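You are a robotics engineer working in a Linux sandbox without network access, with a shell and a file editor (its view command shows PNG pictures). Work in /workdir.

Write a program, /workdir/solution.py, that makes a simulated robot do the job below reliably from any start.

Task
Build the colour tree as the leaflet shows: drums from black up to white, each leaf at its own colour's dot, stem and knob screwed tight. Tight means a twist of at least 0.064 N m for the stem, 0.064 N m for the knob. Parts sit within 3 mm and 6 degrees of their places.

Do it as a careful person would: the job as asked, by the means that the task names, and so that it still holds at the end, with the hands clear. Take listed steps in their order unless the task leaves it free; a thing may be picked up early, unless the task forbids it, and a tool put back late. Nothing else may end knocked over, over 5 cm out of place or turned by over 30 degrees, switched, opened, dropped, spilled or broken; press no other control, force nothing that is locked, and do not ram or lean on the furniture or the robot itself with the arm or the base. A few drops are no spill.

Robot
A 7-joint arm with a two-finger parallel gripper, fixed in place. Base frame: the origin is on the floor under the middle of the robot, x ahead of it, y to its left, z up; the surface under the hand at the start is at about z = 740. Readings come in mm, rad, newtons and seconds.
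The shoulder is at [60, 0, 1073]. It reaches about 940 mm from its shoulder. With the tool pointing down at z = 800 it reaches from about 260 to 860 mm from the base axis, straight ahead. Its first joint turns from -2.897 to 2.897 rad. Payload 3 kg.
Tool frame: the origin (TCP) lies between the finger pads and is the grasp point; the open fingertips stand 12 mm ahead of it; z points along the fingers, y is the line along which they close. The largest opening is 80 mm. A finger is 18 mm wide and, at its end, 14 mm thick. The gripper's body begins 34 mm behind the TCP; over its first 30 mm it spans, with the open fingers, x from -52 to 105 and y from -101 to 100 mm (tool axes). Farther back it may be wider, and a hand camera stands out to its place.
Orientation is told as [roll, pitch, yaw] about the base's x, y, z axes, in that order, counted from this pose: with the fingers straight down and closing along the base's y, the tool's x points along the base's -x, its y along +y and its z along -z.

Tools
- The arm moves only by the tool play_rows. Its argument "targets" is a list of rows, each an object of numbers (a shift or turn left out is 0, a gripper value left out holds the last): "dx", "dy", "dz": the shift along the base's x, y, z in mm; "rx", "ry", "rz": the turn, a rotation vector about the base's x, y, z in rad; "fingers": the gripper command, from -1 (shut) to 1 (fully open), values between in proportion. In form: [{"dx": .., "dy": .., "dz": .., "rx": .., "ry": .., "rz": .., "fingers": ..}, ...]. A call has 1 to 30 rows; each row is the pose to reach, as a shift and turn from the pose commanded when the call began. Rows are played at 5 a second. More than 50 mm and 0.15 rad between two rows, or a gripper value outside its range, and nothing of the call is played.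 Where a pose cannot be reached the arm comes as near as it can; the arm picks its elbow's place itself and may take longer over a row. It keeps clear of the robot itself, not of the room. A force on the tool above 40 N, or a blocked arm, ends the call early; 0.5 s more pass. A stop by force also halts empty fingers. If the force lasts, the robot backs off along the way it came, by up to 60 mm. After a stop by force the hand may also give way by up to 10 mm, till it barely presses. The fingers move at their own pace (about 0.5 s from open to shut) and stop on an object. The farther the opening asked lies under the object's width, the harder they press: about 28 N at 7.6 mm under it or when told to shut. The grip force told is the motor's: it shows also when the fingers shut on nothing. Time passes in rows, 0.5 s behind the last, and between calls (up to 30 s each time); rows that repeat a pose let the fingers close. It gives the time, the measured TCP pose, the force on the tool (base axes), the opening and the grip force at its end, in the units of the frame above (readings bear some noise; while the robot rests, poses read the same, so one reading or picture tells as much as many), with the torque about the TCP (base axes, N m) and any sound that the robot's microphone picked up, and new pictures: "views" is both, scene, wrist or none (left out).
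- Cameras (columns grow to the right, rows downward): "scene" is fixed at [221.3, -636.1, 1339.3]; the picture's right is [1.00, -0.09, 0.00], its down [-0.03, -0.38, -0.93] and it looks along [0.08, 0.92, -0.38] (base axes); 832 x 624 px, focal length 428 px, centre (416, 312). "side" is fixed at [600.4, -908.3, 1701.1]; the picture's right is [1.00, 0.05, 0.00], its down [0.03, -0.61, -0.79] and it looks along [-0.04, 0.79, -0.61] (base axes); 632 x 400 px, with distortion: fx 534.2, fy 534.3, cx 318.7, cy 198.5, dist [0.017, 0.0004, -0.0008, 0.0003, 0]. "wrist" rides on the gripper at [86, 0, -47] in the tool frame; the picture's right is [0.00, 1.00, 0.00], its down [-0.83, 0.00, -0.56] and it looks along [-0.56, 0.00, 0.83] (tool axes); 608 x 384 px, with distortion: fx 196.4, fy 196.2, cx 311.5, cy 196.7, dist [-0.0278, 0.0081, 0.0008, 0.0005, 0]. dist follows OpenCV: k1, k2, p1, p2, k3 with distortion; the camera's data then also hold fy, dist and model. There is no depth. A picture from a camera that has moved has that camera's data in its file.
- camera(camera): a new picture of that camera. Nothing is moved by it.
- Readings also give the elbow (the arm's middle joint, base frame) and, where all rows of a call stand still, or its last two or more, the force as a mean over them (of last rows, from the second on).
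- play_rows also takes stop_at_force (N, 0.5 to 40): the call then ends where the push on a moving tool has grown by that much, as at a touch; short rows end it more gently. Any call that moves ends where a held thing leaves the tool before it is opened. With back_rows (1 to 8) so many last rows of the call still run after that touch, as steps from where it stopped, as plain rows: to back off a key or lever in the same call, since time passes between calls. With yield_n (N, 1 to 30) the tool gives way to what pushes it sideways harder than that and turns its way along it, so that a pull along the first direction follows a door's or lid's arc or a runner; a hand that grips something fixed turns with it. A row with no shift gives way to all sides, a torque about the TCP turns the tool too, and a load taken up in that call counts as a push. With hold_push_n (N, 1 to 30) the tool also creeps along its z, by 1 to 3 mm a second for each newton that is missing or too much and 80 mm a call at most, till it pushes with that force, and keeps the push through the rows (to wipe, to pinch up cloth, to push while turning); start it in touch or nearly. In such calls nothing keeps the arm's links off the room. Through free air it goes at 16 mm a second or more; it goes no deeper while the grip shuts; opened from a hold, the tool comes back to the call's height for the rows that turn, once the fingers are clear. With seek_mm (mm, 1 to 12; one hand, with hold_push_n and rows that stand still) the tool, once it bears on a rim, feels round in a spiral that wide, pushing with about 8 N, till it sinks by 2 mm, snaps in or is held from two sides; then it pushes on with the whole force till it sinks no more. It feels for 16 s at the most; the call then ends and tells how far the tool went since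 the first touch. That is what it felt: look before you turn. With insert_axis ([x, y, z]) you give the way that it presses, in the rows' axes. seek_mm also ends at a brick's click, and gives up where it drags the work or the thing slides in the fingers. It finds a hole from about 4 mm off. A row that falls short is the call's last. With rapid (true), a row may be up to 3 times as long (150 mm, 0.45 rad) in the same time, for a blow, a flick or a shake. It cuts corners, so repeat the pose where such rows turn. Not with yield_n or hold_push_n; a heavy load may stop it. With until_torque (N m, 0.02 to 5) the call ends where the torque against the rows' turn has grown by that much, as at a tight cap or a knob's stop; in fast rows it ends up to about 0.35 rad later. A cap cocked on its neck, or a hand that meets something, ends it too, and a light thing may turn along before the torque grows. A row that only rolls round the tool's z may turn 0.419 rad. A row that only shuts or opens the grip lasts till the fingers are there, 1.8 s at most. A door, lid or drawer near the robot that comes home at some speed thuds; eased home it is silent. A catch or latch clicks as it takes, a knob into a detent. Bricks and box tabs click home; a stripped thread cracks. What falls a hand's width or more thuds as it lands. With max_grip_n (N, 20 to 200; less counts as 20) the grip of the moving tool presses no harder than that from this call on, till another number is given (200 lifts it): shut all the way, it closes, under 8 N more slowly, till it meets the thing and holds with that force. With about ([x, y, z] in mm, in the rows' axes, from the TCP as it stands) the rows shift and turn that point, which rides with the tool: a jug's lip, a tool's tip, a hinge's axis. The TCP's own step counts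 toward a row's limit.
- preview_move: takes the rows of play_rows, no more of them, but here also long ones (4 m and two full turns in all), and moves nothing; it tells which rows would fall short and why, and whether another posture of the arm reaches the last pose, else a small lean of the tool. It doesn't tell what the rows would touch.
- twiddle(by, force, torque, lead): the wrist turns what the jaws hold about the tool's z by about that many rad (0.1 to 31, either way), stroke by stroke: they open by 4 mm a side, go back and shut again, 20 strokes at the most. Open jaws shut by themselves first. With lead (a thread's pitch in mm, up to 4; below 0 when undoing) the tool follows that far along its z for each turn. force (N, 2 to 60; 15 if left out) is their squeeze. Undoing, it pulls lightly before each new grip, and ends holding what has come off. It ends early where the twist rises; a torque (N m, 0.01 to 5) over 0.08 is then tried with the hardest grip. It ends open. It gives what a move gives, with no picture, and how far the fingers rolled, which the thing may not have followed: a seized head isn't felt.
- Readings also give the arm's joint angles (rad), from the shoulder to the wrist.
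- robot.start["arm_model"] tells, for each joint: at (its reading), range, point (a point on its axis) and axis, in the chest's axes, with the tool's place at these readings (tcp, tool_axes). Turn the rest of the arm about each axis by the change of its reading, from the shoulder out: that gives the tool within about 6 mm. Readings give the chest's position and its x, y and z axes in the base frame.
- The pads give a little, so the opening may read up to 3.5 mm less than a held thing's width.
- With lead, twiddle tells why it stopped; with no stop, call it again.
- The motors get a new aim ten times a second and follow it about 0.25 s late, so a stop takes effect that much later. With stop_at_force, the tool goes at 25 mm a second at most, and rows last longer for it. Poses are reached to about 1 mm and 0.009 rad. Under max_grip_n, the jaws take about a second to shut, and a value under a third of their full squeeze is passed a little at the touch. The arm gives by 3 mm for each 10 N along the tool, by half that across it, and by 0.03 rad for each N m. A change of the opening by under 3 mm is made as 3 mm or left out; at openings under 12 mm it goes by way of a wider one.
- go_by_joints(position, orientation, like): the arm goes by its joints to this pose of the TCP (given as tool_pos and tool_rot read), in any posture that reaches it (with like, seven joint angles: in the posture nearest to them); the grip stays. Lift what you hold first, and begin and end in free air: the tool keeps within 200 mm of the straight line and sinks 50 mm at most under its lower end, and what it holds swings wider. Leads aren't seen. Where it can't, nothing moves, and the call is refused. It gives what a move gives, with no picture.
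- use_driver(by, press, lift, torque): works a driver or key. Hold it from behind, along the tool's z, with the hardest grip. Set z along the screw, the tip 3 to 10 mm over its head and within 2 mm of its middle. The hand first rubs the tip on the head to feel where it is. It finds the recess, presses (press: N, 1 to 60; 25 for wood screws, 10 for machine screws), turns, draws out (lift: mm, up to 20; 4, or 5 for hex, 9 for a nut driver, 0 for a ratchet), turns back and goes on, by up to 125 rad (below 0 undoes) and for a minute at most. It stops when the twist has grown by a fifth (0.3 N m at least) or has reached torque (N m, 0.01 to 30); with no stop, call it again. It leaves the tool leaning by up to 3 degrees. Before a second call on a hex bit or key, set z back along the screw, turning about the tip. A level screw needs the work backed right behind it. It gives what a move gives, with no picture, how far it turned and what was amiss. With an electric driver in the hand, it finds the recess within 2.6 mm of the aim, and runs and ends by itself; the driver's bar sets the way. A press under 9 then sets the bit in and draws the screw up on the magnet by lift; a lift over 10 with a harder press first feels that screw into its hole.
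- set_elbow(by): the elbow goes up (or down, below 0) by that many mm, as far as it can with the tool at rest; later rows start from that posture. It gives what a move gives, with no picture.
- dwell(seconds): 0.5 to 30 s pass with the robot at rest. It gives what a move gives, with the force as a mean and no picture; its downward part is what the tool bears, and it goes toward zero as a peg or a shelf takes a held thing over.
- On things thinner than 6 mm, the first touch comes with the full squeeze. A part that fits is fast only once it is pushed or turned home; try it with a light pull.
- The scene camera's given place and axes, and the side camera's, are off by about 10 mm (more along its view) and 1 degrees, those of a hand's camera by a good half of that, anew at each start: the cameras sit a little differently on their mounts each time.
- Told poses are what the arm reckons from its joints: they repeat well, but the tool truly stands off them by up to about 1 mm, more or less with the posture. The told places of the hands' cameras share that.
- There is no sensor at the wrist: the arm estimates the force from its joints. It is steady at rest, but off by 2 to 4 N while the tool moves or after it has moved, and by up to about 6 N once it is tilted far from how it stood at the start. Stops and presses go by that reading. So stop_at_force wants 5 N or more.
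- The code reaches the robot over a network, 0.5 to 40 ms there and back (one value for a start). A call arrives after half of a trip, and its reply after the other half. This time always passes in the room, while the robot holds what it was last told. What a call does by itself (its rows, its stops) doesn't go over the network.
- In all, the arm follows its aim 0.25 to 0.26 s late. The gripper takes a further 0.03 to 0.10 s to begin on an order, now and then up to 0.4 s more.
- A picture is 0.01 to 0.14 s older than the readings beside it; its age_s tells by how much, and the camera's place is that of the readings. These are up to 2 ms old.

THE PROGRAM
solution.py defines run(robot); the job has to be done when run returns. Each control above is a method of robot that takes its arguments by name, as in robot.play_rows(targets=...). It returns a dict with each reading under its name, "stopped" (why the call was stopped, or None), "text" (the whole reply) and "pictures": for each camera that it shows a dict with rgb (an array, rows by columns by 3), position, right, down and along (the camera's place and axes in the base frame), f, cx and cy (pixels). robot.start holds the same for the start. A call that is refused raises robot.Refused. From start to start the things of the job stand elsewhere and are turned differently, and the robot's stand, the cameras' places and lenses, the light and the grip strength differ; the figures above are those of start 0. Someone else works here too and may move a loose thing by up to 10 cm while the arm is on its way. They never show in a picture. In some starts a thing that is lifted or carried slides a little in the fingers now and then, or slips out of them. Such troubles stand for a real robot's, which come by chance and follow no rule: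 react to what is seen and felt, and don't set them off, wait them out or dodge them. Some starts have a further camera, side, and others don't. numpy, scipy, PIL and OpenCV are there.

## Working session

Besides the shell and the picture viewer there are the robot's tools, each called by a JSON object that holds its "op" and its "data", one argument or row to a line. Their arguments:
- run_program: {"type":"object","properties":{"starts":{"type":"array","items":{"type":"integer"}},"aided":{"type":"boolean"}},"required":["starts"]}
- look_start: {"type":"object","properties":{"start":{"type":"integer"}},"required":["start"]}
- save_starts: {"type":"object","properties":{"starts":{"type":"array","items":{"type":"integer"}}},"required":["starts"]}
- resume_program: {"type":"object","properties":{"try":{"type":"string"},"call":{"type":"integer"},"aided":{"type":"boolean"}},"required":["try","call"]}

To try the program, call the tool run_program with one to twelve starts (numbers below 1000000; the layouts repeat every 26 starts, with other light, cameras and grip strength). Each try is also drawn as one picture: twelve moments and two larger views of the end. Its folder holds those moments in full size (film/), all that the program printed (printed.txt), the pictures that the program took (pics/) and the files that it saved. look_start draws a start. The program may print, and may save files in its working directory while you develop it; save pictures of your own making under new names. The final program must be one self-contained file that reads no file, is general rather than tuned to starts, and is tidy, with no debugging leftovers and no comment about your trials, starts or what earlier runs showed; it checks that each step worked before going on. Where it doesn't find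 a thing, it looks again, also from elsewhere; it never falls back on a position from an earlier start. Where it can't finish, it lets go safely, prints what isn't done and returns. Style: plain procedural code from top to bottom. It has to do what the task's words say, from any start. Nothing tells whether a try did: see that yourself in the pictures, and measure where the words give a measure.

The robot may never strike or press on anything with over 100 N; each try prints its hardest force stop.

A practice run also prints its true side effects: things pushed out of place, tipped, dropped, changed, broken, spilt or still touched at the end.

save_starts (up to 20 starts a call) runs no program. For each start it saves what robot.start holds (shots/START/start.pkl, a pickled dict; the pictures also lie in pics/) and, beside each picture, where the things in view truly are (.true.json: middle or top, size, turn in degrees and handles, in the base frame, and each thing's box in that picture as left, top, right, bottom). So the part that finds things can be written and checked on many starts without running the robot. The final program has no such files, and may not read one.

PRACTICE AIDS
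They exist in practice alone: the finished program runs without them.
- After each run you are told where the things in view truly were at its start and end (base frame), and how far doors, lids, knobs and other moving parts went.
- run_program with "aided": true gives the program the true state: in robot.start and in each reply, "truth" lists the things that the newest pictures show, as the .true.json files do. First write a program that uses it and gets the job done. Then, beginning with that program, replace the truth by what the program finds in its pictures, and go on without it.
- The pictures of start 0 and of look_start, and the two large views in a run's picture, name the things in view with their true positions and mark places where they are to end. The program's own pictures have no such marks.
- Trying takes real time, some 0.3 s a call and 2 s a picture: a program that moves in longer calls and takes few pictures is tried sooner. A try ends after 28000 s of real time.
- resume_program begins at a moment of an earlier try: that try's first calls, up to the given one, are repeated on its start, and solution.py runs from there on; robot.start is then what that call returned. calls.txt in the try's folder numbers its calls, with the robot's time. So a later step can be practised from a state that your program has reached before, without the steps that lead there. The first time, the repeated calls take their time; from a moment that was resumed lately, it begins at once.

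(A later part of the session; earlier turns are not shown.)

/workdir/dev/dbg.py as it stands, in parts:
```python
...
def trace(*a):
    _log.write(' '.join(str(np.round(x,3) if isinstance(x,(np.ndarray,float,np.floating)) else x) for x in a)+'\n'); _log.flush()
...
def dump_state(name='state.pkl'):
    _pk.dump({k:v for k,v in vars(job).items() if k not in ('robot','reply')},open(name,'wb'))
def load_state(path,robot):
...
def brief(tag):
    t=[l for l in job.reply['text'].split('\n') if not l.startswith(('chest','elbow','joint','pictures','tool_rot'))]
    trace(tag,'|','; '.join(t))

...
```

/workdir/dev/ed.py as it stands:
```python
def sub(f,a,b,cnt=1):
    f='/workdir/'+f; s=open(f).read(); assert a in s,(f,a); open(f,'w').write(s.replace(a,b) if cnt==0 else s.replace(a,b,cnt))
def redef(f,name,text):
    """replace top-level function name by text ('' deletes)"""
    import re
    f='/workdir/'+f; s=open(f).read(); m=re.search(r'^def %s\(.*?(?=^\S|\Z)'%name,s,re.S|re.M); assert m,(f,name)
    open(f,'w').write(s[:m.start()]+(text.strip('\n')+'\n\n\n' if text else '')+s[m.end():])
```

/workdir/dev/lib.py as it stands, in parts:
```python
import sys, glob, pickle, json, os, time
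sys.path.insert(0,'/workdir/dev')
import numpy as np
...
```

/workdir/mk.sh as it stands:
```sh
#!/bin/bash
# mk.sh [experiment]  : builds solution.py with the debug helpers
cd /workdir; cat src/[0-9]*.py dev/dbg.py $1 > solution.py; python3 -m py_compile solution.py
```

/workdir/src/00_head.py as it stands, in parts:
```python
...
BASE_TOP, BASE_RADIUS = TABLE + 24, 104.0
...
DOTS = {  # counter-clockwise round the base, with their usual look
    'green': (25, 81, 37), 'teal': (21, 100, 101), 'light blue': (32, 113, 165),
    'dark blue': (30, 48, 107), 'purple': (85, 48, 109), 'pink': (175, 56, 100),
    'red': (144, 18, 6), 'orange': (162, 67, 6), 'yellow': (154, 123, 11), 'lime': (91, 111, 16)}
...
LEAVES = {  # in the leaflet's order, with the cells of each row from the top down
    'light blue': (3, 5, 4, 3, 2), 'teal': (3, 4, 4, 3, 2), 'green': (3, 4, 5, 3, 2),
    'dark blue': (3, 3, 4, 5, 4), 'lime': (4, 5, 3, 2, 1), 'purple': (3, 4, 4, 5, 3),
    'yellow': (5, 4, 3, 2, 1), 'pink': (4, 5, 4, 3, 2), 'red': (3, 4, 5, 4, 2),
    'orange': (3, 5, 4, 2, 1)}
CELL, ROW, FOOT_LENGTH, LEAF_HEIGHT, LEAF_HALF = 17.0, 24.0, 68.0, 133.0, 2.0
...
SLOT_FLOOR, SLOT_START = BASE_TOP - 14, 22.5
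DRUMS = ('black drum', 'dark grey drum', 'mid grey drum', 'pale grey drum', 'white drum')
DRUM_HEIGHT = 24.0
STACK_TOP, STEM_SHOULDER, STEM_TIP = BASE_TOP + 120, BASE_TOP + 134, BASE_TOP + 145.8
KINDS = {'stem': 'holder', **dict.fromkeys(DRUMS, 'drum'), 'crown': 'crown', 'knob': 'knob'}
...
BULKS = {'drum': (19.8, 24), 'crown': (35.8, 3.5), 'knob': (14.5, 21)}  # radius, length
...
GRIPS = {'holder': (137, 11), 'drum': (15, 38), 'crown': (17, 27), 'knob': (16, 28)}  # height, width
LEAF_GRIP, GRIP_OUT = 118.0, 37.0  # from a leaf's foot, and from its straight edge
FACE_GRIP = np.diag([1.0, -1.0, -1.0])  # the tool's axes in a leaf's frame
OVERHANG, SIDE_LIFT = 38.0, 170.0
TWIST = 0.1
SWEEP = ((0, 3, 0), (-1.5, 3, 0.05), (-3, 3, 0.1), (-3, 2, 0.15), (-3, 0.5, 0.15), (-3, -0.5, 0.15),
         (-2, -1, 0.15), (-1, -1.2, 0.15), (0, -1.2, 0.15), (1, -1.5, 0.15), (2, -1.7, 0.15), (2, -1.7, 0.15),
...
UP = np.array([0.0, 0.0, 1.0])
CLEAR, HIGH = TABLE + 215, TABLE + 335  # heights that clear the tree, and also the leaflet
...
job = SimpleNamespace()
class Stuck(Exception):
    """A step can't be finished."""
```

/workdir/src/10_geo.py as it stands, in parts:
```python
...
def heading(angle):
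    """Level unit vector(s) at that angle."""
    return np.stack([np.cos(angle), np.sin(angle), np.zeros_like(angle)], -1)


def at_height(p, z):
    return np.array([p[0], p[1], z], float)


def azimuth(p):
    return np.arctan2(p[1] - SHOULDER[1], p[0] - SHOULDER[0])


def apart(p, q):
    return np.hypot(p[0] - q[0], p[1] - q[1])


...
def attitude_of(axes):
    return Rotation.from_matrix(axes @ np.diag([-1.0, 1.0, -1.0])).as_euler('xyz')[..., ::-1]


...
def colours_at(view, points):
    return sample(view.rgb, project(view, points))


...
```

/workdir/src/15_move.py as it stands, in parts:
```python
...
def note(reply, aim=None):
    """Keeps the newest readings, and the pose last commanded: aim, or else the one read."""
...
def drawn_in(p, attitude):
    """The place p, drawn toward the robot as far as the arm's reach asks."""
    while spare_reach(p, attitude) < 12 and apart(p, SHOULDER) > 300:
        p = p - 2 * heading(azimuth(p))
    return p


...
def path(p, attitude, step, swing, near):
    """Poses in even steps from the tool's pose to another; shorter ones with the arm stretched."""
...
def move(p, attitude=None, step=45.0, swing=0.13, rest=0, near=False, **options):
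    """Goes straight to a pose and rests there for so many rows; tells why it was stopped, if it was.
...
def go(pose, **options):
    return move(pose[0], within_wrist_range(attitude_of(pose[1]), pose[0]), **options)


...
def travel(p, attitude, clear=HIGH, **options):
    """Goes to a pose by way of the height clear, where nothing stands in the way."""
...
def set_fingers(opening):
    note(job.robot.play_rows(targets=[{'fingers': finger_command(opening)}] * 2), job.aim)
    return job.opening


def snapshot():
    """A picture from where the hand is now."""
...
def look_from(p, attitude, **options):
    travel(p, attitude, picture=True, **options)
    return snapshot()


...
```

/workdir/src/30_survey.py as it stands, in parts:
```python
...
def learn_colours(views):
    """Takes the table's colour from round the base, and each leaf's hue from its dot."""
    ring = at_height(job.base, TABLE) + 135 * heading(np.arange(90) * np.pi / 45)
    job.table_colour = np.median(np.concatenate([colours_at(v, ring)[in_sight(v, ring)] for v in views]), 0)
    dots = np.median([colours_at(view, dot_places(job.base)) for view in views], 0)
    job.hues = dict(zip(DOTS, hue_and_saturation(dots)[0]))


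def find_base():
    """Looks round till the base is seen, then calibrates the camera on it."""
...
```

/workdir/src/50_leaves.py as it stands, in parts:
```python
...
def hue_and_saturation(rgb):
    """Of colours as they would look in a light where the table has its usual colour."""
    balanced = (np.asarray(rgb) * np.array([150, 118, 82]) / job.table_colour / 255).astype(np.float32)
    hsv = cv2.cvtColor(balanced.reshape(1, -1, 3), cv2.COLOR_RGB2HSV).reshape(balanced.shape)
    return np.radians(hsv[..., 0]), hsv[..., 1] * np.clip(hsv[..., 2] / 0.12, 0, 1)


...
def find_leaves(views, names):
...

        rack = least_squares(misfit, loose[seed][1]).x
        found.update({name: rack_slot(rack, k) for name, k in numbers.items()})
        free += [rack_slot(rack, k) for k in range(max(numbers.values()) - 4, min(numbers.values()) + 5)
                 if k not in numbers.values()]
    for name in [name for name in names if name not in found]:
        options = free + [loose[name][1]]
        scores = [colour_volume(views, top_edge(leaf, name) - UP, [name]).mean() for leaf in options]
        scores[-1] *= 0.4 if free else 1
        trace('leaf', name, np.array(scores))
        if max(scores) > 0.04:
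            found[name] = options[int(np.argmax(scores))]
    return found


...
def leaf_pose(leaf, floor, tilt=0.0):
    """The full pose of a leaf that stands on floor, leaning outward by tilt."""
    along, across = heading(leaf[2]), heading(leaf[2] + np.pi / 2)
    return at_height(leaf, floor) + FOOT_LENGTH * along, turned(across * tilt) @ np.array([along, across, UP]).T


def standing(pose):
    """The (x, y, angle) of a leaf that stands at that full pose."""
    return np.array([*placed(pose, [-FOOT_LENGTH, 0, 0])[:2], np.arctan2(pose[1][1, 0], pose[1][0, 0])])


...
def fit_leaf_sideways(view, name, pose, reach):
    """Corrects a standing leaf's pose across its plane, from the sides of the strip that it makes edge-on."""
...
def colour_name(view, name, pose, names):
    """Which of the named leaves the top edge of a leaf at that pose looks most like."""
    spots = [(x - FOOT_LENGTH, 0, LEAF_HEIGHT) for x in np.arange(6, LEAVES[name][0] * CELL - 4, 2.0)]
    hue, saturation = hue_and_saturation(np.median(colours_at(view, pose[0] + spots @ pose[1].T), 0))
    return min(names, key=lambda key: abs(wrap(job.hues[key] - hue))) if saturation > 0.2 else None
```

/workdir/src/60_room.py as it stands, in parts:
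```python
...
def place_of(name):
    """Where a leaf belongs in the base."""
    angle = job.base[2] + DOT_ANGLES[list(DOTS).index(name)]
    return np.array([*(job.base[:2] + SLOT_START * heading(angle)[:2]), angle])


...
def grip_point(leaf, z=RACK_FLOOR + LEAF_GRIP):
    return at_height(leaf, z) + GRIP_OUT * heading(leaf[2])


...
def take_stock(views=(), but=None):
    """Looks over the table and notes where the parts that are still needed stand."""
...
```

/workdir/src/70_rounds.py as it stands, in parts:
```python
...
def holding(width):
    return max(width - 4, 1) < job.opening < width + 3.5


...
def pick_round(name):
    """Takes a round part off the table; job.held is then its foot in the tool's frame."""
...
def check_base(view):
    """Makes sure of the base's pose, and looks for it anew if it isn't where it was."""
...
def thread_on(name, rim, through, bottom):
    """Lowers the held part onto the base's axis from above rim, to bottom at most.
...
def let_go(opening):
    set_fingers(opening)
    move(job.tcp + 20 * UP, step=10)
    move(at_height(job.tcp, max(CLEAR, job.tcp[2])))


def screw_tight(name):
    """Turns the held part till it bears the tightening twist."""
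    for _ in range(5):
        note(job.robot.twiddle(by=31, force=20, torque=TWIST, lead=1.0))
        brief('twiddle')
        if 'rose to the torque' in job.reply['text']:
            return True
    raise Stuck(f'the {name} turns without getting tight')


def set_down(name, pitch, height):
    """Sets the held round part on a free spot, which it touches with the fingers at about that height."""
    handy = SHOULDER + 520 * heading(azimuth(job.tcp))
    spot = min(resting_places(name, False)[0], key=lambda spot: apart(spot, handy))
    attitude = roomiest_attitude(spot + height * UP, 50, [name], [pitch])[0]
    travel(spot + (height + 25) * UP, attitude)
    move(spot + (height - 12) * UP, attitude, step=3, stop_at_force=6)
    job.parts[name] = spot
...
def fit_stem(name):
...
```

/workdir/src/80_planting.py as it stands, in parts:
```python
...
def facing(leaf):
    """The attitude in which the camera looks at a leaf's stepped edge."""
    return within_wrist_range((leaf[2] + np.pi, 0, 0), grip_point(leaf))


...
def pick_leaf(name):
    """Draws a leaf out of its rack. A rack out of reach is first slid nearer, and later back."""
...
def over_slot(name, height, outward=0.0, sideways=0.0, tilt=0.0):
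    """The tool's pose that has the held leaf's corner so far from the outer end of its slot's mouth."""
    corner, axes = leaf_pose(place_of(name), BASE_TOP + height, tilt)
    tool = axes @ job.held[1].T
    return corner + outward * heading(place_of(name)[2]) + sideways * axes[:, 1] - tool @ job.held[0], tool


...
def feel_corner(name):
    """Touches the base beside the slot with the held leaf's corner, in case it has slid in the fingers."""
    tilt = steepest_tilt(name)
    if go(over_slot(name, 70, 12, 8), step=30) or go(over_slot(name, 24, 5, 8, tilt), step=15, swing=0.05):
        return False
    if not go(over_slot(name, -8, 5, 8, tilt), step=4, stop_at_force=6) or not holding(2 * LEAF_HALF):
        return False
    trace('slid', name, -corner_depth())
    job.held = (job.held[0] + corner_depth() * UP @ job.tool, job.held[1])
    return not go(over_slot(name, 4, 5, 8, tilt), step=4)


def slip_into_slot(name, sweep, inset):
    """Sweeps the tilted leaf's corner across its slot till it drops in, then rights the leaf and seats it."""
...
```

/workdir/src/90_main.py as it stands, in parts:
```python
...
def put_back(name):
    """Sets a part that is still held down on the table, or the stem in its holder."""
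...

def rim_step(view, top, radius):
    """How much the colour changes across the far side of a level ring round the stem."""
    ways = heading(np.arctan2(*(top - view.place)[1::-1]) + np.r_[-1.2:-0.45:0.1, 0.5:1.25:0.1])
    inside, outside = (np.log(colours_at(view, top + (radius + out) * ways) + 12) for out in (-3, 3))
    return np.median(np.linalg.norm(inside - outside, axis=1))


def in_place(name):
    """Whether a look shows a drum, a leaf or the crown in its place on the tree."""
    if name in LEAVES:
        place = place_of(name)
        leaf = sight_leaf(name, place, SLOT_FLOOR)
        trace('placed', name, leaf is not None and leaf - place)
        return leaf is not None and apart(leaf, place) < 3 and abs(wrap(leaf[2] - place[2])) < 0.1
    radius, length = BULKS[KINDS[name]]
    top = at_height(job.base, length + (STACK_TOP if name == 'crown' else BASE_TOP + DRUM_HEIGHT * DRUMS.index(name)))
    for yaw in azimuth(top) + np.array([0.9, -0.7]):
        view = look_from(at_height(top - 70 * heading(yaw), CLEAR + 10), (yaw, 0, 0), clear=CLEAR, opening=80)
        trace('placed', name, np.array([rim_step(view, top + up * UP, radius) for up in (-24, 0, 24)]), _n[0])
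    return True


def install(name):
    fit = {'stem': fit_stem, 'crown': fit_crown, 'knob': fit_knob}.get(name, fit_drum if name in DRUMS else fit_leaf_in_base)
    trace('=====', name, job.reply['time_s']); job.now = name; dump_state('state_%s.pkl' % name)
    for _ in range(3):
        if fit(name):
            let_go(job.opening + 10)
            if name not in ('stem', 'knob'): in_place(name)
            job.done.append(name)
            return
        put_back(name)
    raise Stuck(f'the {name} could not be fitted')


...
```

```bash
cd /workdir && cp -r src dev/src_bak5 && cat dev/ed.py && python3 - <<'P'
import sys; sys.path.insert(0,'/workdir/dev')
from ed import *
sub('src/30_survey.py',"""    job.hues = dict(zip(DOTS, hue_and_saturation(dots)[0]))
""","""    job.hues = dict(zip(DOTS, hue_and_saturation(dots)[0]))
    job.hues['green'] -= 0.25  # being dark, this leaf takes on the most of the table's warm light
""")
sub('src/50_leaves.py',"""        scores[-1] *= 0.4 if free else 1
""","""        crowded = any(apart(grip_point(loose[name][1]), grip_point(leaf)) < 30 for leaf in found.values())
        scores[-1] *= 0 if crowded else 0.4 if free else 1
""")
sub('src/50_leaves.py',"if max(scores) > 0.04:","if max(scores) > 0.03:")
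sub('src/00_head.py',"TWIST = 0.1\n","TWIST, THREAD_TURNS = 0.1, {'stem': 4, 'knob': 6}  # N m; turns from the first thread to tight\n")
sub('src/00_head.py',"OVERHANG, SIDE_LIFT","LOOSE_GRIP = 6.5  # an opening that keeps a leaf upright without holding it\nOVERHANG, SIDE_LIFT")
sub('src/80_planting.py',"over_slot(name, 24, 5, 8, tilt), step=15","over_slot(name, 30, 5, 8, tilt), step=15")
redef('src/80_planting.py','fit_leaf_in_base','''def stands_upright(name):
    """Checks a leaf in the base by a look at its edge. In doubt the fingers feel for it, which also rights it."""
    place = place_of(name)
    p = grip_point(place, SLOT_FLOOR + LEAF_GRIP)
    for _ in range(2):
        view = look_from(p + 51 * UP, facing(place), clear=CLEAR, opening=30)
        pose, sides = fit_leaf_sideways(view, name, leaf_pose(place, SLOT_FLOOR), 8.0)
        lean = (grip_point(standing(pose)) - p) @ pose[1][:, 1]
        trace('placed', name, lean, sides, colour_name(view, name, pose, LEAVES))
        if sides > 0.25 and abs(lean) < 2:
            break
        move(p, facing(place), step=5, rest=2, stop_at_force=6)
        if set_fingers(0) < 1:
            return False
        let_go(LOOSE_GRIP)
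    return True


def fit_leaf_in_base(name):
    pick_leaf(name)
    for sweep, inset in ((2, 1.8), (2.5, 4), (3, 9), (3.5, 14)):
        p, tool = over_slot(name, 175, 12, 8)
        attitude = attitude_of(tool)
        if travel(drawn_in(p, attitude), attitude, p[2], picture=True) or not holding(2 * LEAF_HALF):
            return False
        check_base(snapshot())
        if feel_corner(name) and slip_into_slot(name, sweep, inset):
            let_go(LOOSE_GRIP)
            return stands_upright(name)
        move(job.tcp + 18 * UP, step=5)
        if not holding(2 * LEAF_HALF):
            return False
        go(over_slot(name, 50, 10), step=15, swing=0.05)
    return False
''')
redef('src/70_rounds.py','screw_tight','''def screw_tight(name):
    """Turns the held part till it bears the tightening twist. If that comes too soon, it is undone again."""
    rolled = 0.0
    for _ in range(5):
        note(job.robot.twiddle(by=31, force=20, torque=TWIST, lead=1.0))
        brief('twiddle')
        rolled += abs(job.reply['fingers rolled'])
        if 'rose to the torque' not in job.reply['text']:
            continue
        if rolled > 2 * np.pi * (THREAD_TURNS[name] - 1):
            let_go(job.opening + 10)
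            return True
        note(job.robot.twiddle(by=-min(rolled + 4, 31), force=40, lead=-1.0))
        move(job.tcp + 40 * UP, step=5, stop_at_force=15)
        return False
    raise Stuck(f'the {name} turns without getting tight')
''')
redef('src/70_rounds.py','fit_drum','''def rim_step(view, middle, radius):
    """How much the colour changes across the far side of a level ring round the stem."""
    ways = heading(np.arctan2(*(middle - view.place)[1::-1]) + np.r_[-1.2:-0.45:0.1, 0.5:1.25:0.1])
    inside, outside = (np.log(colours_at(view, middle + (radius + out) * ways) + 12) for out in (-3, 3))
    return np.median(np.linalg.norm(inside - outside, axis=1))


def tops_the_stack(name):
    """Whether a drum's or the crown's rim shows at its own height, and more clearly than a drum's height lower."""
    radius, length = BULKS[KINDS[name]]
    top = at_height(job.base, length + (STACK_TOP if name == 'crown' else BASE_TOP + DRUM_HEIGHT * DRUMS.index(name)))
    excess = 0.0
    for yaw in azimuth(top) + np.array([0.9, -0.7]):
        view = look_from(at_height(top - 70 * heading(yaw), CLEAR + 10), (yaw, 0, 0), clear=CLEAR, opening=80)
        excess += rim_step(view, top, radius) - rim_step(view, top - DRUM_HEIGHT * UP, radius)
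    trace('placed', name, excess)
    return excess > {'crown': 0.8, DRUMS[0]: 0.3}.get(name, 0.05)


def fit_on_stem(name):
    """Slides a drum or the crown onto the stem."""
    pick_round(name)
    through, bottom = (STACK_TOP + 4, STACK_TOP - 3) if name == 'crown' else (STEM_SHOULDER - 8, STEM_TIP - 48)
    if thread_on(name, STEM_TIP, through, bottom):
        let_go(job.opening + 10)
    elif holding(GRIPS[KINDS[name]][1]):
        return False
    return tops_the_stack(name)
''')
redef('src/70_rounds.py','fit_crown','')
redef('src/90_main.py','rim_step','')
redef('src/90_main.py','in_place','')
redef('src/90_main.py','install','''def install(name):
    fit = fit_leaf_in_base if name in LEAVES else {'stem': fit_stem, 'knob': fit_knob}.get(name, fit_on_stem)
    trace('=====', name, job.reply['time_s']); job.now = name; dump_state('state_%s.pkl' % name)
    for _ in range(3):
        if fit(name):
            job.done.append(name)
            return
        put_back(name)
    raise Stuck(f'the {name} could not be fitted')
''')
s=open('dev/dbg.py').read()
s=s.replace("""    _pk.dump({k:v for k,v in vars(job).items() if k not in ('robot','reply')},open(name,'wb'))""","""    _pk.dump({k:v for k,v in vars(job).items() if k not in ('robot','reply') and (k!='views' or getattr(job,'_dumped',None) is not v) and k!='_dumped'},open(name,'wb')); job._dumped=job.views""")
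open('dev/dbg.py','w').write(s)
P
cat src/90_main.py; grep -h "keys\|rolled" -r dev/*.py | head
```

```text
def sub(f,a,b,cnt=1):
    f='/workdir/'+f; s=open(f).read(); assert a in s,(f,a); open(f,'w').write(s.replace(a,b) if cnt==0 else s.replace(a,b,cnt))
def redef(f,name,text):
    """replace top-level function name by text ('' deletes)"""
    import re
    f='/workdir/'+f; s=open(f).read(); m=re.search(r'^def %s\(.*?(?=^\S|\Z)'%name,s,re.S|re.M); assert m,(f,name)
    open(f,'w').write(s[:m.start()]+(text.strip('\n')+'\n\n\n' if text else '')+s[m.end():])
# ---------------------------------------------------------------- the job

def put_back(name):
    """Sets a part that is still held down on the table, or the stem in its holder."""
    if job.reply['grip_force'] < 5 or job.opening < 1:
        return
    if name in LEAVES:
        lay_leaf_down(name)
    elif name == 'stem':
        p = job.parts['stem'] + 8 * UP - job.tool @ job.held
        travel(p + 30 * UP, job.attitude)
        move(p - 2 * UP, step=3, stop_at_force=6)
        let_go(job.opening + 12)
    else:
        set_down(name, job.pitch, job.held[2])


def install(name):
    fit = fit_leaf_in_base if name in LEAVES else {'stem': fit_stem, 'knob': fit_knob}.get(name, fit_on_stem)
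    trace('=====', name, job.reply['time_s']); job.now = name; dump_state('state_%s.pkl' % name)
    for _ in range(3):
        if fit(name):
            job.done.append(name)
            return
        put_back(name)
    raise Stuck(f'the {name} could not be fitted')


def run(robot):
    job.robot, job.mount = robot, np.zeros(7)
    job.parts, job.lights, job.slots, job.home, job.done = {}, {}, {}, {}, []
    note(robot.start)
    steps = ['stem', *DRUMS, *LEAVES, 'crown', 'knob']
    try:
        take_stock(find_base())
        for name in steps:
            install(name)
            if name in ('orange', 'knob'):
                for turn in (-0.6, 0.9):
                    look_at(at_height(job.base, 840), 240, (azimuth(job.base) + turn, 0.3, 0), clear=CLEAR, opening=80)
    except (Stuck, robot.Refused) as trouble:
        print(f'Stopped: {trouble}.')
        put_back(steps[len(job.done)])
    move(at_height(job.tcp, max(HIGH, job.tcp[2])))
    left = [name for name in steps if name not in job.done]
    print('Not done: ' + ', '.join(left) if left else 'The colour tree is built.')


            z=float(re.search(r'tool_pos: \[([^\]]*)\]',l)[1].split(',')[2]); out+=' %.1f/%.0f'%(z-h,float(re.search(r'rolled: ([-\d.]*)',l)[1]))
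```

```bash
cd /workdir && cat > dev/x40.py <<'P'
def run(robot):
    job.robot, job.mount = robot, np.zeros(7)
    job.parts, job.lights, job.slots, job.home, job.done = {}, {}, {}, {}, []
    note(robot.start)
    take_stock(find_base())
    THREAD_TURNS['stem']=5.5
    print(fit_stem('stem'), list(job.reply), job.opening)
    put_back('stem')
    THREAD_TURNS['stem']=4
    install('stem')
    print(tops_the_stack('black drum'))
    install('black drum')
    print(tops_the_stack('dark grey drum'))
P
./mk.sh "dev/x40.py"
```

```text
(no output)
```

{"op": "run_program", "data": {
  "starts": [85],
  "aided": true
}}

```text
start 85: the program crashed; ended at 670 s after 225 calls; force stops 0; side effects: none; picture: runs/040_start85/film.png
truly, at the start (base frame, mm): red colour leaf middle [786.0, 225.0, 813.0], turned -138.0 degrees; orange colour leaf middle [438.0, 682.0, 813.0], turned -148.0 degrees; yellow colour leaf middle [836.0, 168.0, 813.0], turned -138.0 degrees; lime colour leaf middle [498.0, 585.0, 813.0], turned -148.0 degrees; green colour leaf middle [418.0, 714.0, 813.0], turned -148.0 degrees; teal colour leaf middle [817.0, 202.0, 813.0], turned -138.0 degrees; light blue colour leaf middle [478.0, 618.0, 813.0], turned -148.0 degrees; dark blue colour leaf middle [862.0, 140.0, 813.0], turned -138.0 degrees; purple colour leaf middle [761.0, 254.0, 813.0], turned -138.0 degrees; pink colour leaf middle [458.0, 650.0, 813.0], turned -148.0 degrees; black drum middle [644.0, 101.0, 752.0], turned 104.0 degrees; dark grey drum middle [407.0, 312.0, 752.0], turned -163.0 degrees; mid grey drum middle [214.0, 617.0, 752.0], turned -115.0 degrees; pale grey drum middle [689.0, 195.0, 752.0], turned 3.0 degrees; white drum middle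 [388.0, 515.0, 752.0], turned -13.0 degrees; crown disc middle [760.0, 70.0, 747.0], turned -162.0 degrees
truly, at the end (base frame, mm): red colour leaf middle [786.0, 225.0, 813.0], turned -138.0 degrees; orange colour leaf middle [438.0, 682.0, 813.0], turned -148.0 degrees; yellow colour leaf middle [836.0, 168.0, 813.0], turned -138.0 degrees; lime colour leaf middle [498.0, 585.0, 813.0], turned -148.0 degrees; green colour leaf middle [418.0, 714.0, 813.0], turned -148.0 degrees; teal colour leaf middle [817.0, 202.0, 813.0], turned -138.0 degrees; light blue colour leaf middle [478.0, 618.0, 813.0], turned -148.0 degrees; dark blue colour leaf middle [862.0, 140.0, 813.0], turned -138.0 degrees; purple colour leaf middle [761.0, 254.0, 813.0], turned -138.0 degrees; pink colour leaf middle [458.0, 650.0, 813.0], turned -148.0 degrees; black drum middle [644.0, 101.0, 752.0], turned 104.0 degrees; dark grey drum middle [407.0, 312.0, 752.0], turned -163.0 degrees; mid grey drum middle [214.0, 617.0, 752.0], turned -115.0 degrees; pale grey drum middle [689.0, 195.0, 752.0], turned 3.0 degrees; white drum middle [388.0, 515.0, 752.0], turned -13.0 degrees; crown disc middle [760.0, 70.0, 747.0], turned -162.0 degrees
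False ['stopped', 'text', 'time_s', 'tool_pos', 'tool_rot', 'ft_force', 'wrist_torque', 'opening', 'grip_force', 'joint angles', 'elbow', "joints allow a turn about the tool's z of", 'chest position', 'chest axes', 'truth', 'pictures'] 19.3
Traceback (most recent call last):
  File "solution.py", line 2072, in run
    install('stem')
    ~~~~~~~^^^^^^^^
  File "solution.py", line 1998, in install
    if fit(name):
       ~~~^^^^^^
  File "solution.py", line 1210, in fit_stem
    pick_round('stem')
    ~~~~~~~~~~^^^^^^^^
  File "solution.py", line 1094, in pick_round
    raise Stuck(f'the {name} could not be picked up')
<run_path>.Stuck: the stem could not be picked up
```

```bash
cd /workdir && grep -v "^view\|^candidate\|^true" runs/040_start85/log.txt | awk '/^stock/{n++} n>=1' | head -75 | cut -c1-260
```

```text
stock {'black drum': array([643.59813615, 100.3343541 , 740.        ]), 'dark grey drum': array([406.69813615, 311.5343541 , 740.        ]), 'mid grey drum': array([213.59813615, 617.1343541 , 740.        ]), 'pale grey drum': array([688.59813615, 194.8343541 
attitude [1.533 0.    0.   ] 30.0 121.922
play [305.5 532.  954.6] [1.532 0.005 0.   ] err [ 0.602 -1.034 -0.4  ] F [-2.2, -1.9, -2.2] 80.0  t 102.2 q3 0.553
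elbow [ 1.101  0.251  0.037  2.056 -0.014  0.838 -0.386] [306.  531.4 954.3] [1.532 0.003 0.   ] 103.7
play [305.  533.9 955.3] [ 1.53   0.003 -0.   ] err [0.102 0.866 0.3  ] F [-1.1, -2.1, -1.7] 80.0  t 105.6 q3 0.04
sight stem [305.398 535.134 740.   ] [0.5 2.1 0. ] 0.438
play [304.4 535.2 913.7] [ 1.53   0.003 -0.   ] err [-0.998  0.066  0.7  ] F [-0.4, -2.0, 0.0] 33.1  t 106.9 q3 0.045
sight stem [305.598 537.234 740.   ] [0.2 2.1 0. ] 0.401
play [305.  537.8 902.8] [ 1.53   0.003 -0.   ] err [-0.598  0.566 -0.2  ] F [-0.9, -2.7, -0.2] 22.1  t 108.1 q3 0.047
play [305.4 537.4 877.1] [ 1.53   0.003 -0.   ] err [-0.198  0.166  0.1  ] F [-0.2, -1.2, -2.0] 22.1  t 110.2 q3 0.047
held stem [  0.801  -0.    137.197] 11.2
play [305.3 537.  901.8] [ 1.538 -0.002  0.002] err [ 0.1 -0.5 -0.4] F [-0.4, -1.9, -2.9] 11.2  t 112.9 q3 0.058
play [ 304.9  536.8 1035.3] [ 1.538 -0.002  0.002] err [-0.4 -0.2  0.3] F [-2.4, -1.2, -1.9] 11.2  t 114.0 q3 0.084
attitude [1.014 0.    0.   ] 30.0 121.273
play [ 595.1  382.6 1035.6] [ 1.014 -0.005 -0.003] err [0.778 0.286 0.3  ] F [-2.5, 0.1, -2.7] 11.2  t 116.2 q3 -0.188
play [594.1 382.7 914.9] [ 1.014  0.    -0.002] err [-0.222  0.386 -0.297] F [0.1, -0.6, -2.0] 11.2  t 117.7 q3 -0.155
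play [594.2 382.5 913.6] [ 1.014  0.    -0.002] err [-0.122  0.186  0.403] F [-0.9, -0.7, -2.1] 11.2  t 118.8 q3 -0.155
base [593.915 381.699   0.156] [ 0.016  0.065 -0.   ] 10 10 0.088
play [586.1 387.3 909.2] [ 1.014  0.    -0.004] err [ 0.25  -0.366  0.003] F [-0.5, -1.3, -0.4] 11.2  t 119.7 q3 -0.182
play [586.3 387.8 893.3] [ 1.014  0.    -0.002] err [0.45  0.134 6.103] F [-1.1, -0.6, -0.2] 11.2 stopped in row 6: the force on the tool changed by as much a t 121.6 q3 -0.173
slid stem 0.103
play [585.2 388.  897.3] [1.014 0.007 0.005] err [-0.65   0.334 -0.   ] F [-2.8, -1.5, -1.7] 11.2  t 122.3 q3 -0.171
in hand stem [  4.565  -0.576 129.301] [  0.801   0.    129.3  ] 0.334
play [594.  381.9 897.6] [ 1.014 -0.037  0.   ] err [0.085 0.201 0.219] F [0.1, 0.0, -1.2] 11.2  t 123.6 q3 -0.164
play [594.6 383.7 886.3] [ 1.016 -0.035 -0.002] err [0.685 2.001 4.919] F [0.7, 1.0, -2.3] 11.2 stopped in row 6: the force on the tool changed by as much a t 125.5 q3 -0.159
felt stem 0 756.919 [0.7, 1.0, -2.3] True
twiddle | time_s: 186.4; tool_pos: [593.2, 388.4, 884.8]; ft_force: [-0.5, -0.8, -2.5]; mean force: [-0.33, -0.58, -2.67]; wrist_torque: [0.13, -0.14, 0.11]; opening: 39.6; grip_force: 0.0; fingers rolled: 15.184; strokes: 6
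twiddle | time_s: 240.1; tool_pos: [593.4, 390.8, 882.9]; ft_force: [-0.3, -1.1, -0.6]; mean force: [-0.23, -1.07, -0.6]; wrist_torque: [0.1, -0.16, 0.05]; opening: 19.6; grip_force: 0.1; fingers rolled: 10.175; strokes: 6; stopped: the twist at the wrist rose
play [593.4 388.7 925.4] [4.475 0.018 0.   ] err [0.  0.  0.3] F [-0.3, -0.9, -2.5] 19.3  t 306.1 q3 0.878
===== stem 306.1
attitude [1.535 0.    0.   ] 30.0 122.553
play [593.6 388.3 955.5] [4.475 0.018 0.   ] err [ 0.2 -0.4  0.5] F [0.2, -2.7, -3.2] 19.3  t 306.9 q3 0.911
play [305.5 536.9 955.2] [ 1.531  0.    -0.003] err [-0.098 -0.334  0.2  ] F [0.3, -2.6, -0.3] 19.3  t 312.0 q3 0.609
elbow [ 1.103  0.262  0.042  2.039 -0.016  0.845 -0.38 ] [305.  536.6 955.4] [1.534 0.003 0.   ] 313.7
play [306.  537.5 955.1] [ 1.534 -0.005  0.002] err [0.402 0.266 0.1  ] F [-0.4, -0.6, -1.1] 79.6  t 314.8 q3 0.044
sight stem [305.198 535.134 740.   ] [-0.4 -2.1  0. ] 0.489
play [305.2 535.3 912.5] [ 1.534 -0.005 -0.005] err [ 0.002  0.166 -0.5  ] F [-0.9, -2.7, -1.6] 32.9  t 316.1 q3 0.045
sight stem [305.298 533.434 740.   ] [ 0.1 -1.7  0. ] 0.388
play [305.9 533.6 903.2] [1.534 0.005 0.   ] err [0.602 0.166 0.2  ] F [0.2, -1.0, -0.3] 21.8  t 317.3 q3 0.047
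play [305.3 533.7 877.5] [1.534 0.005 0.   ] err [0.002 0.266 0.5  ] F [-1.2, 1.1, -0.7] 21.8  t 319.4 q3 0.049
held stem [  0.582  -0.    137.599] 0.0
play [304.9 533.7 896.7] [ 1.534 -0.003  0.002] err [-0.3 -0.1  0.1] F [-2.4, -2.1, -1.4] 33.0  t 322.5 q3 0.058
play [304.9 533.2 955.1] [ 1.532 -0.004  0.001] err [ 0.  -0.5  0.1] F [-0.3, -1.5, -1.8] 33.0  t 323.4 q3 0.07
play [ 304.9  533.  1075. ] [ 1.534 -0.005  0.002] err [ 0.  -0.2  0. ] F [-0.3, -2.4, -2.5] 33.0  t 324.5 q3 0.091
play [ 417.8  255.8 1075.1] [0.616 0.117 0.   ] err [-0.138 -0.092  0.1  ] F [0.0, -0.7, -1.8] 33.0  t 326.6 q3 -0.187
play [ 417.9  255.8 1075. ] [ 0.625  0.119 -0.002] err [-0.038 -0.092  0.   ] F [-1.0, -1.0, -0.5] 80.0  t 327.8 q3 -0.187
play [ 252.6  395.8 1075.1] [ 1.117  0.117 -0.003] err [ 1.161 -0.371  0.1  ] F [-0.8, -0.5, -1.7] 80.0  t 330.0 q3 0.073
play [ 251.5  396.5 1074.7] [ 1.117  0.117 -0.003] err [ 0.061  0.329 -0.3  ] F [-0.6, -1.2, -2.8] 80.0  t 331.9 q3 0.075
play [  59.3  520.3 1074.9] [1.571 0.126 0.002] err [-0.771  0.3   -0.1  ] F [-0.2, -2.0, -2.2] 80.0  t 333.7 q3 0.335
elbow [ 1.234 -0.014  0.335  2.049  0.007  1.229 -0.003] [  59.4  520.2 1074.8] [1.571 0.124 0.002] 334.8
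play [  60.7  520.8 1074.8] [1.571 0.124 0.002] err [ 0.629  0.8   -0.2  ] F [-1.0, -0.2, -1.5] 80.0  t 335.9 q3 0.335
play [ 283.6  652.6 1075.2] [1.241 0.126 0.004] err [-0.078 -0.139  0.2  ] F [-1.5, -0.5, -2.1] 80.0  t 337.6 q3 0.199
play [ 283.6  652.4 1075.1] [ 1.241  0.12  -0.007] err [-0.078 -0.339  0.1  ] F [-0.1, -1.7, -1.3] 80.0  t 338.9 q3 0.197
play [ 477.5  548.8 1074.6] [0.925 0.117 0.003] err [-0.153 -0.441 -0.4  ] F [-0.7, 1.2, 0.1] 80.0  t 340.8 q3 0.089
play [ 477.3  549.  1074.7] [0.916 0.117 0.002] err [-0.353 -0.241 -0.3  ] F [-0.4, 0.4, -0.3] 80.0  t 342.1 q3 0.089
play [ 714.7  218.2 1075.3] [ 0.325  0.123 -0.   ] err [-0.129  0.717  0.3  ] F [-1.7, -0.8, -1.5] 80.0  t 344.8 q3 -0.175
play [ 714.9  217.3 1075.3] [ 0.316  0.122 -0.002] err [ 0.071 -0.183  0.3  ] F [-1.6, -0.5, -1.1] 80.0  t 346.1 q3 -0.176
play [ 750.3    0.5 1074.9] [-0.     0.12   0.004] err [ 0.3    0.044 -0.1  ] F [-0.7, -0.3, -1.7] 80.0  t 348.0 q3 -0.278
play [ 750.3    0.6 1074.9] [0.    0.12  0.002] err [ 0.3    0.144 -0.1  ] F [-0.7, -0.4, -1.6] 80.0  t 349.3 q3 -0.278
play [ 598.  -154.9 1075.4] [-0.276  0.121 -0.002] err [-0.293 -0.496  0.4  ] F [-0.6, -1.0, -1.0] 80.0  t 351.1 q3 -0.468
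elbow [-0.23   0.101 -0.051  1.908  0.002  1.253 -0.005] [ 597.5 -154.8 1075.2] [-0.276  0.121 -0.002] 352.6
play [ 598.2 -154.9 1075.3] [-0.276  0.121 -0.002] err [-0.093 -0.496  0.3  ] F [-1.2, -1.1, -0.2] 80.0  t 353.7 q3 -0.052
play [ 497.1   52.8 1075.3] [0.122 0.119 0.005] err [ 0.299 -0.162  0.3  ] F [-0.9, -1.7, -1.2] 80.0  t 356.1 q3 0.134
play [ 497.9   52.3 1074.9] [ 0.12   0.119 -0.003] err [ 1.099 -0.662 -0.1  ] F [-1.0, -1.8, -1.7] 80.0  t 357.2 q3 0.138
stock {'black drum': array([643.31459499, 100.59893333, 740.        ]), 'dark grey drum': array([406.71459499, 311.39893333, 740.        ]), 'mid grey drum': array([213.81459499, 616.99893333, 740.        ]), 'pale grey drum': array([688.41459499, 194.99893333
attitude [1.532 0.    0.   ] 30.0 121.875
play [304.5 533.2 954.6] [1.534 0.003 0.002] err [-0.615  0.601 -0.4  ] F [0.4, -2.4, -1.4] 80.0  t 380.1 q3 0.649
play [305.  533.3 965.5] [1.53  0.    0.002] err [0.5   0.1   0.646] F [-1.2, -1.1, -1.5] 80.0  t 380.9 q3 0.656
elbow [ 1.187  0.236 -0.049  2.046  0.016  0.862 -0.403] [305.5 532.4 965.6] [1.532 0.002 0.002] 382.8
play [304.2 533.3 954.8] [1.533 0.004 0.002] err [-0.915  0.701 -0.2  ] F [-0.3, -2.3, -0.8] 80.0  t 384.6 q3 -0.045
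sight stem [305.815 534.999 740.   ] [0.7 2.4 0. ] 0.47
play [306.  535.9 913.5] [ 1.532 -0.002  0.002] err [0.185 0.901 0.5  ] F [0.1, -1.0, -0.9] 32.9  t 386.0 q3 -0.035
sight stem [305.415 533.499 740.   ] [-0.4 -1.5  0. ] 0.377
play [305.3 534.  902.7] [ 1.532 -0.004  0.002] err [-0.115  0.501 -0.3  ] F [-0.3, -0.5, -0.6] 21.9  t 387.2 q3 -0.033
play [305.4 533.9 877.4] [ 1.532 -0.002  0.002] err [-0.015  0.401  0.4  ] F [-0.2, -2.8, 0.3] 21.9  t 389.3 q3 -0.028
```

View /workdir/runs/040_start85/film.png

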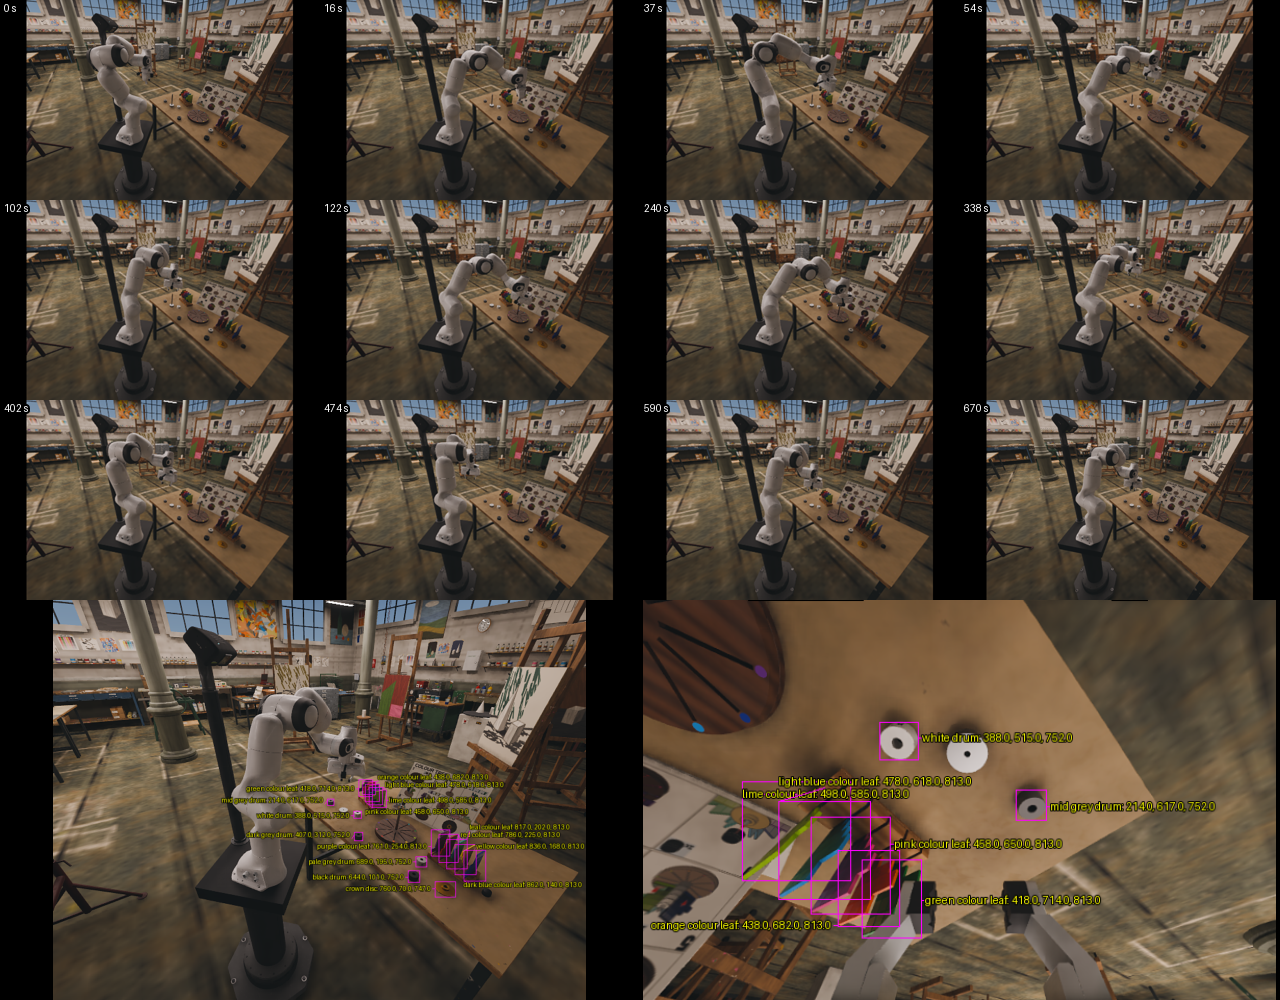

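```bash
cd /workdir && python3 - <<'P'
import sys; sys.path.insert(0,'/workdir/dev')
from ed import *
redef('src/70_rounds.py','screw_tight','''def screw_tight(name):
    """Turns the held part till it bears the tightening twist, which must come at the end of its thread."""
    rolled = 0.0
    for _ in range(5):
        note(job.robot.twiddle(by=31, force=20, torque=TWIST, lead=1.0))
        brief('twiddle')
        rolled += job.reply['fingers rolled']
        if 'rose to the torque' in job.reply['text']:
            let_go(job.opening + 10)
            if rolled < np.pi * THREAD_TURNS[name]:
                raise Stuck(f'the {name} jammed on its thread')
            return True
    raise Stuck(f'the {name} turns without getting tight')
''')
P
./mk.sh ""; rm -rf runs/040*/pics runs/040*/*.pkl
```

```text
(no output)
```

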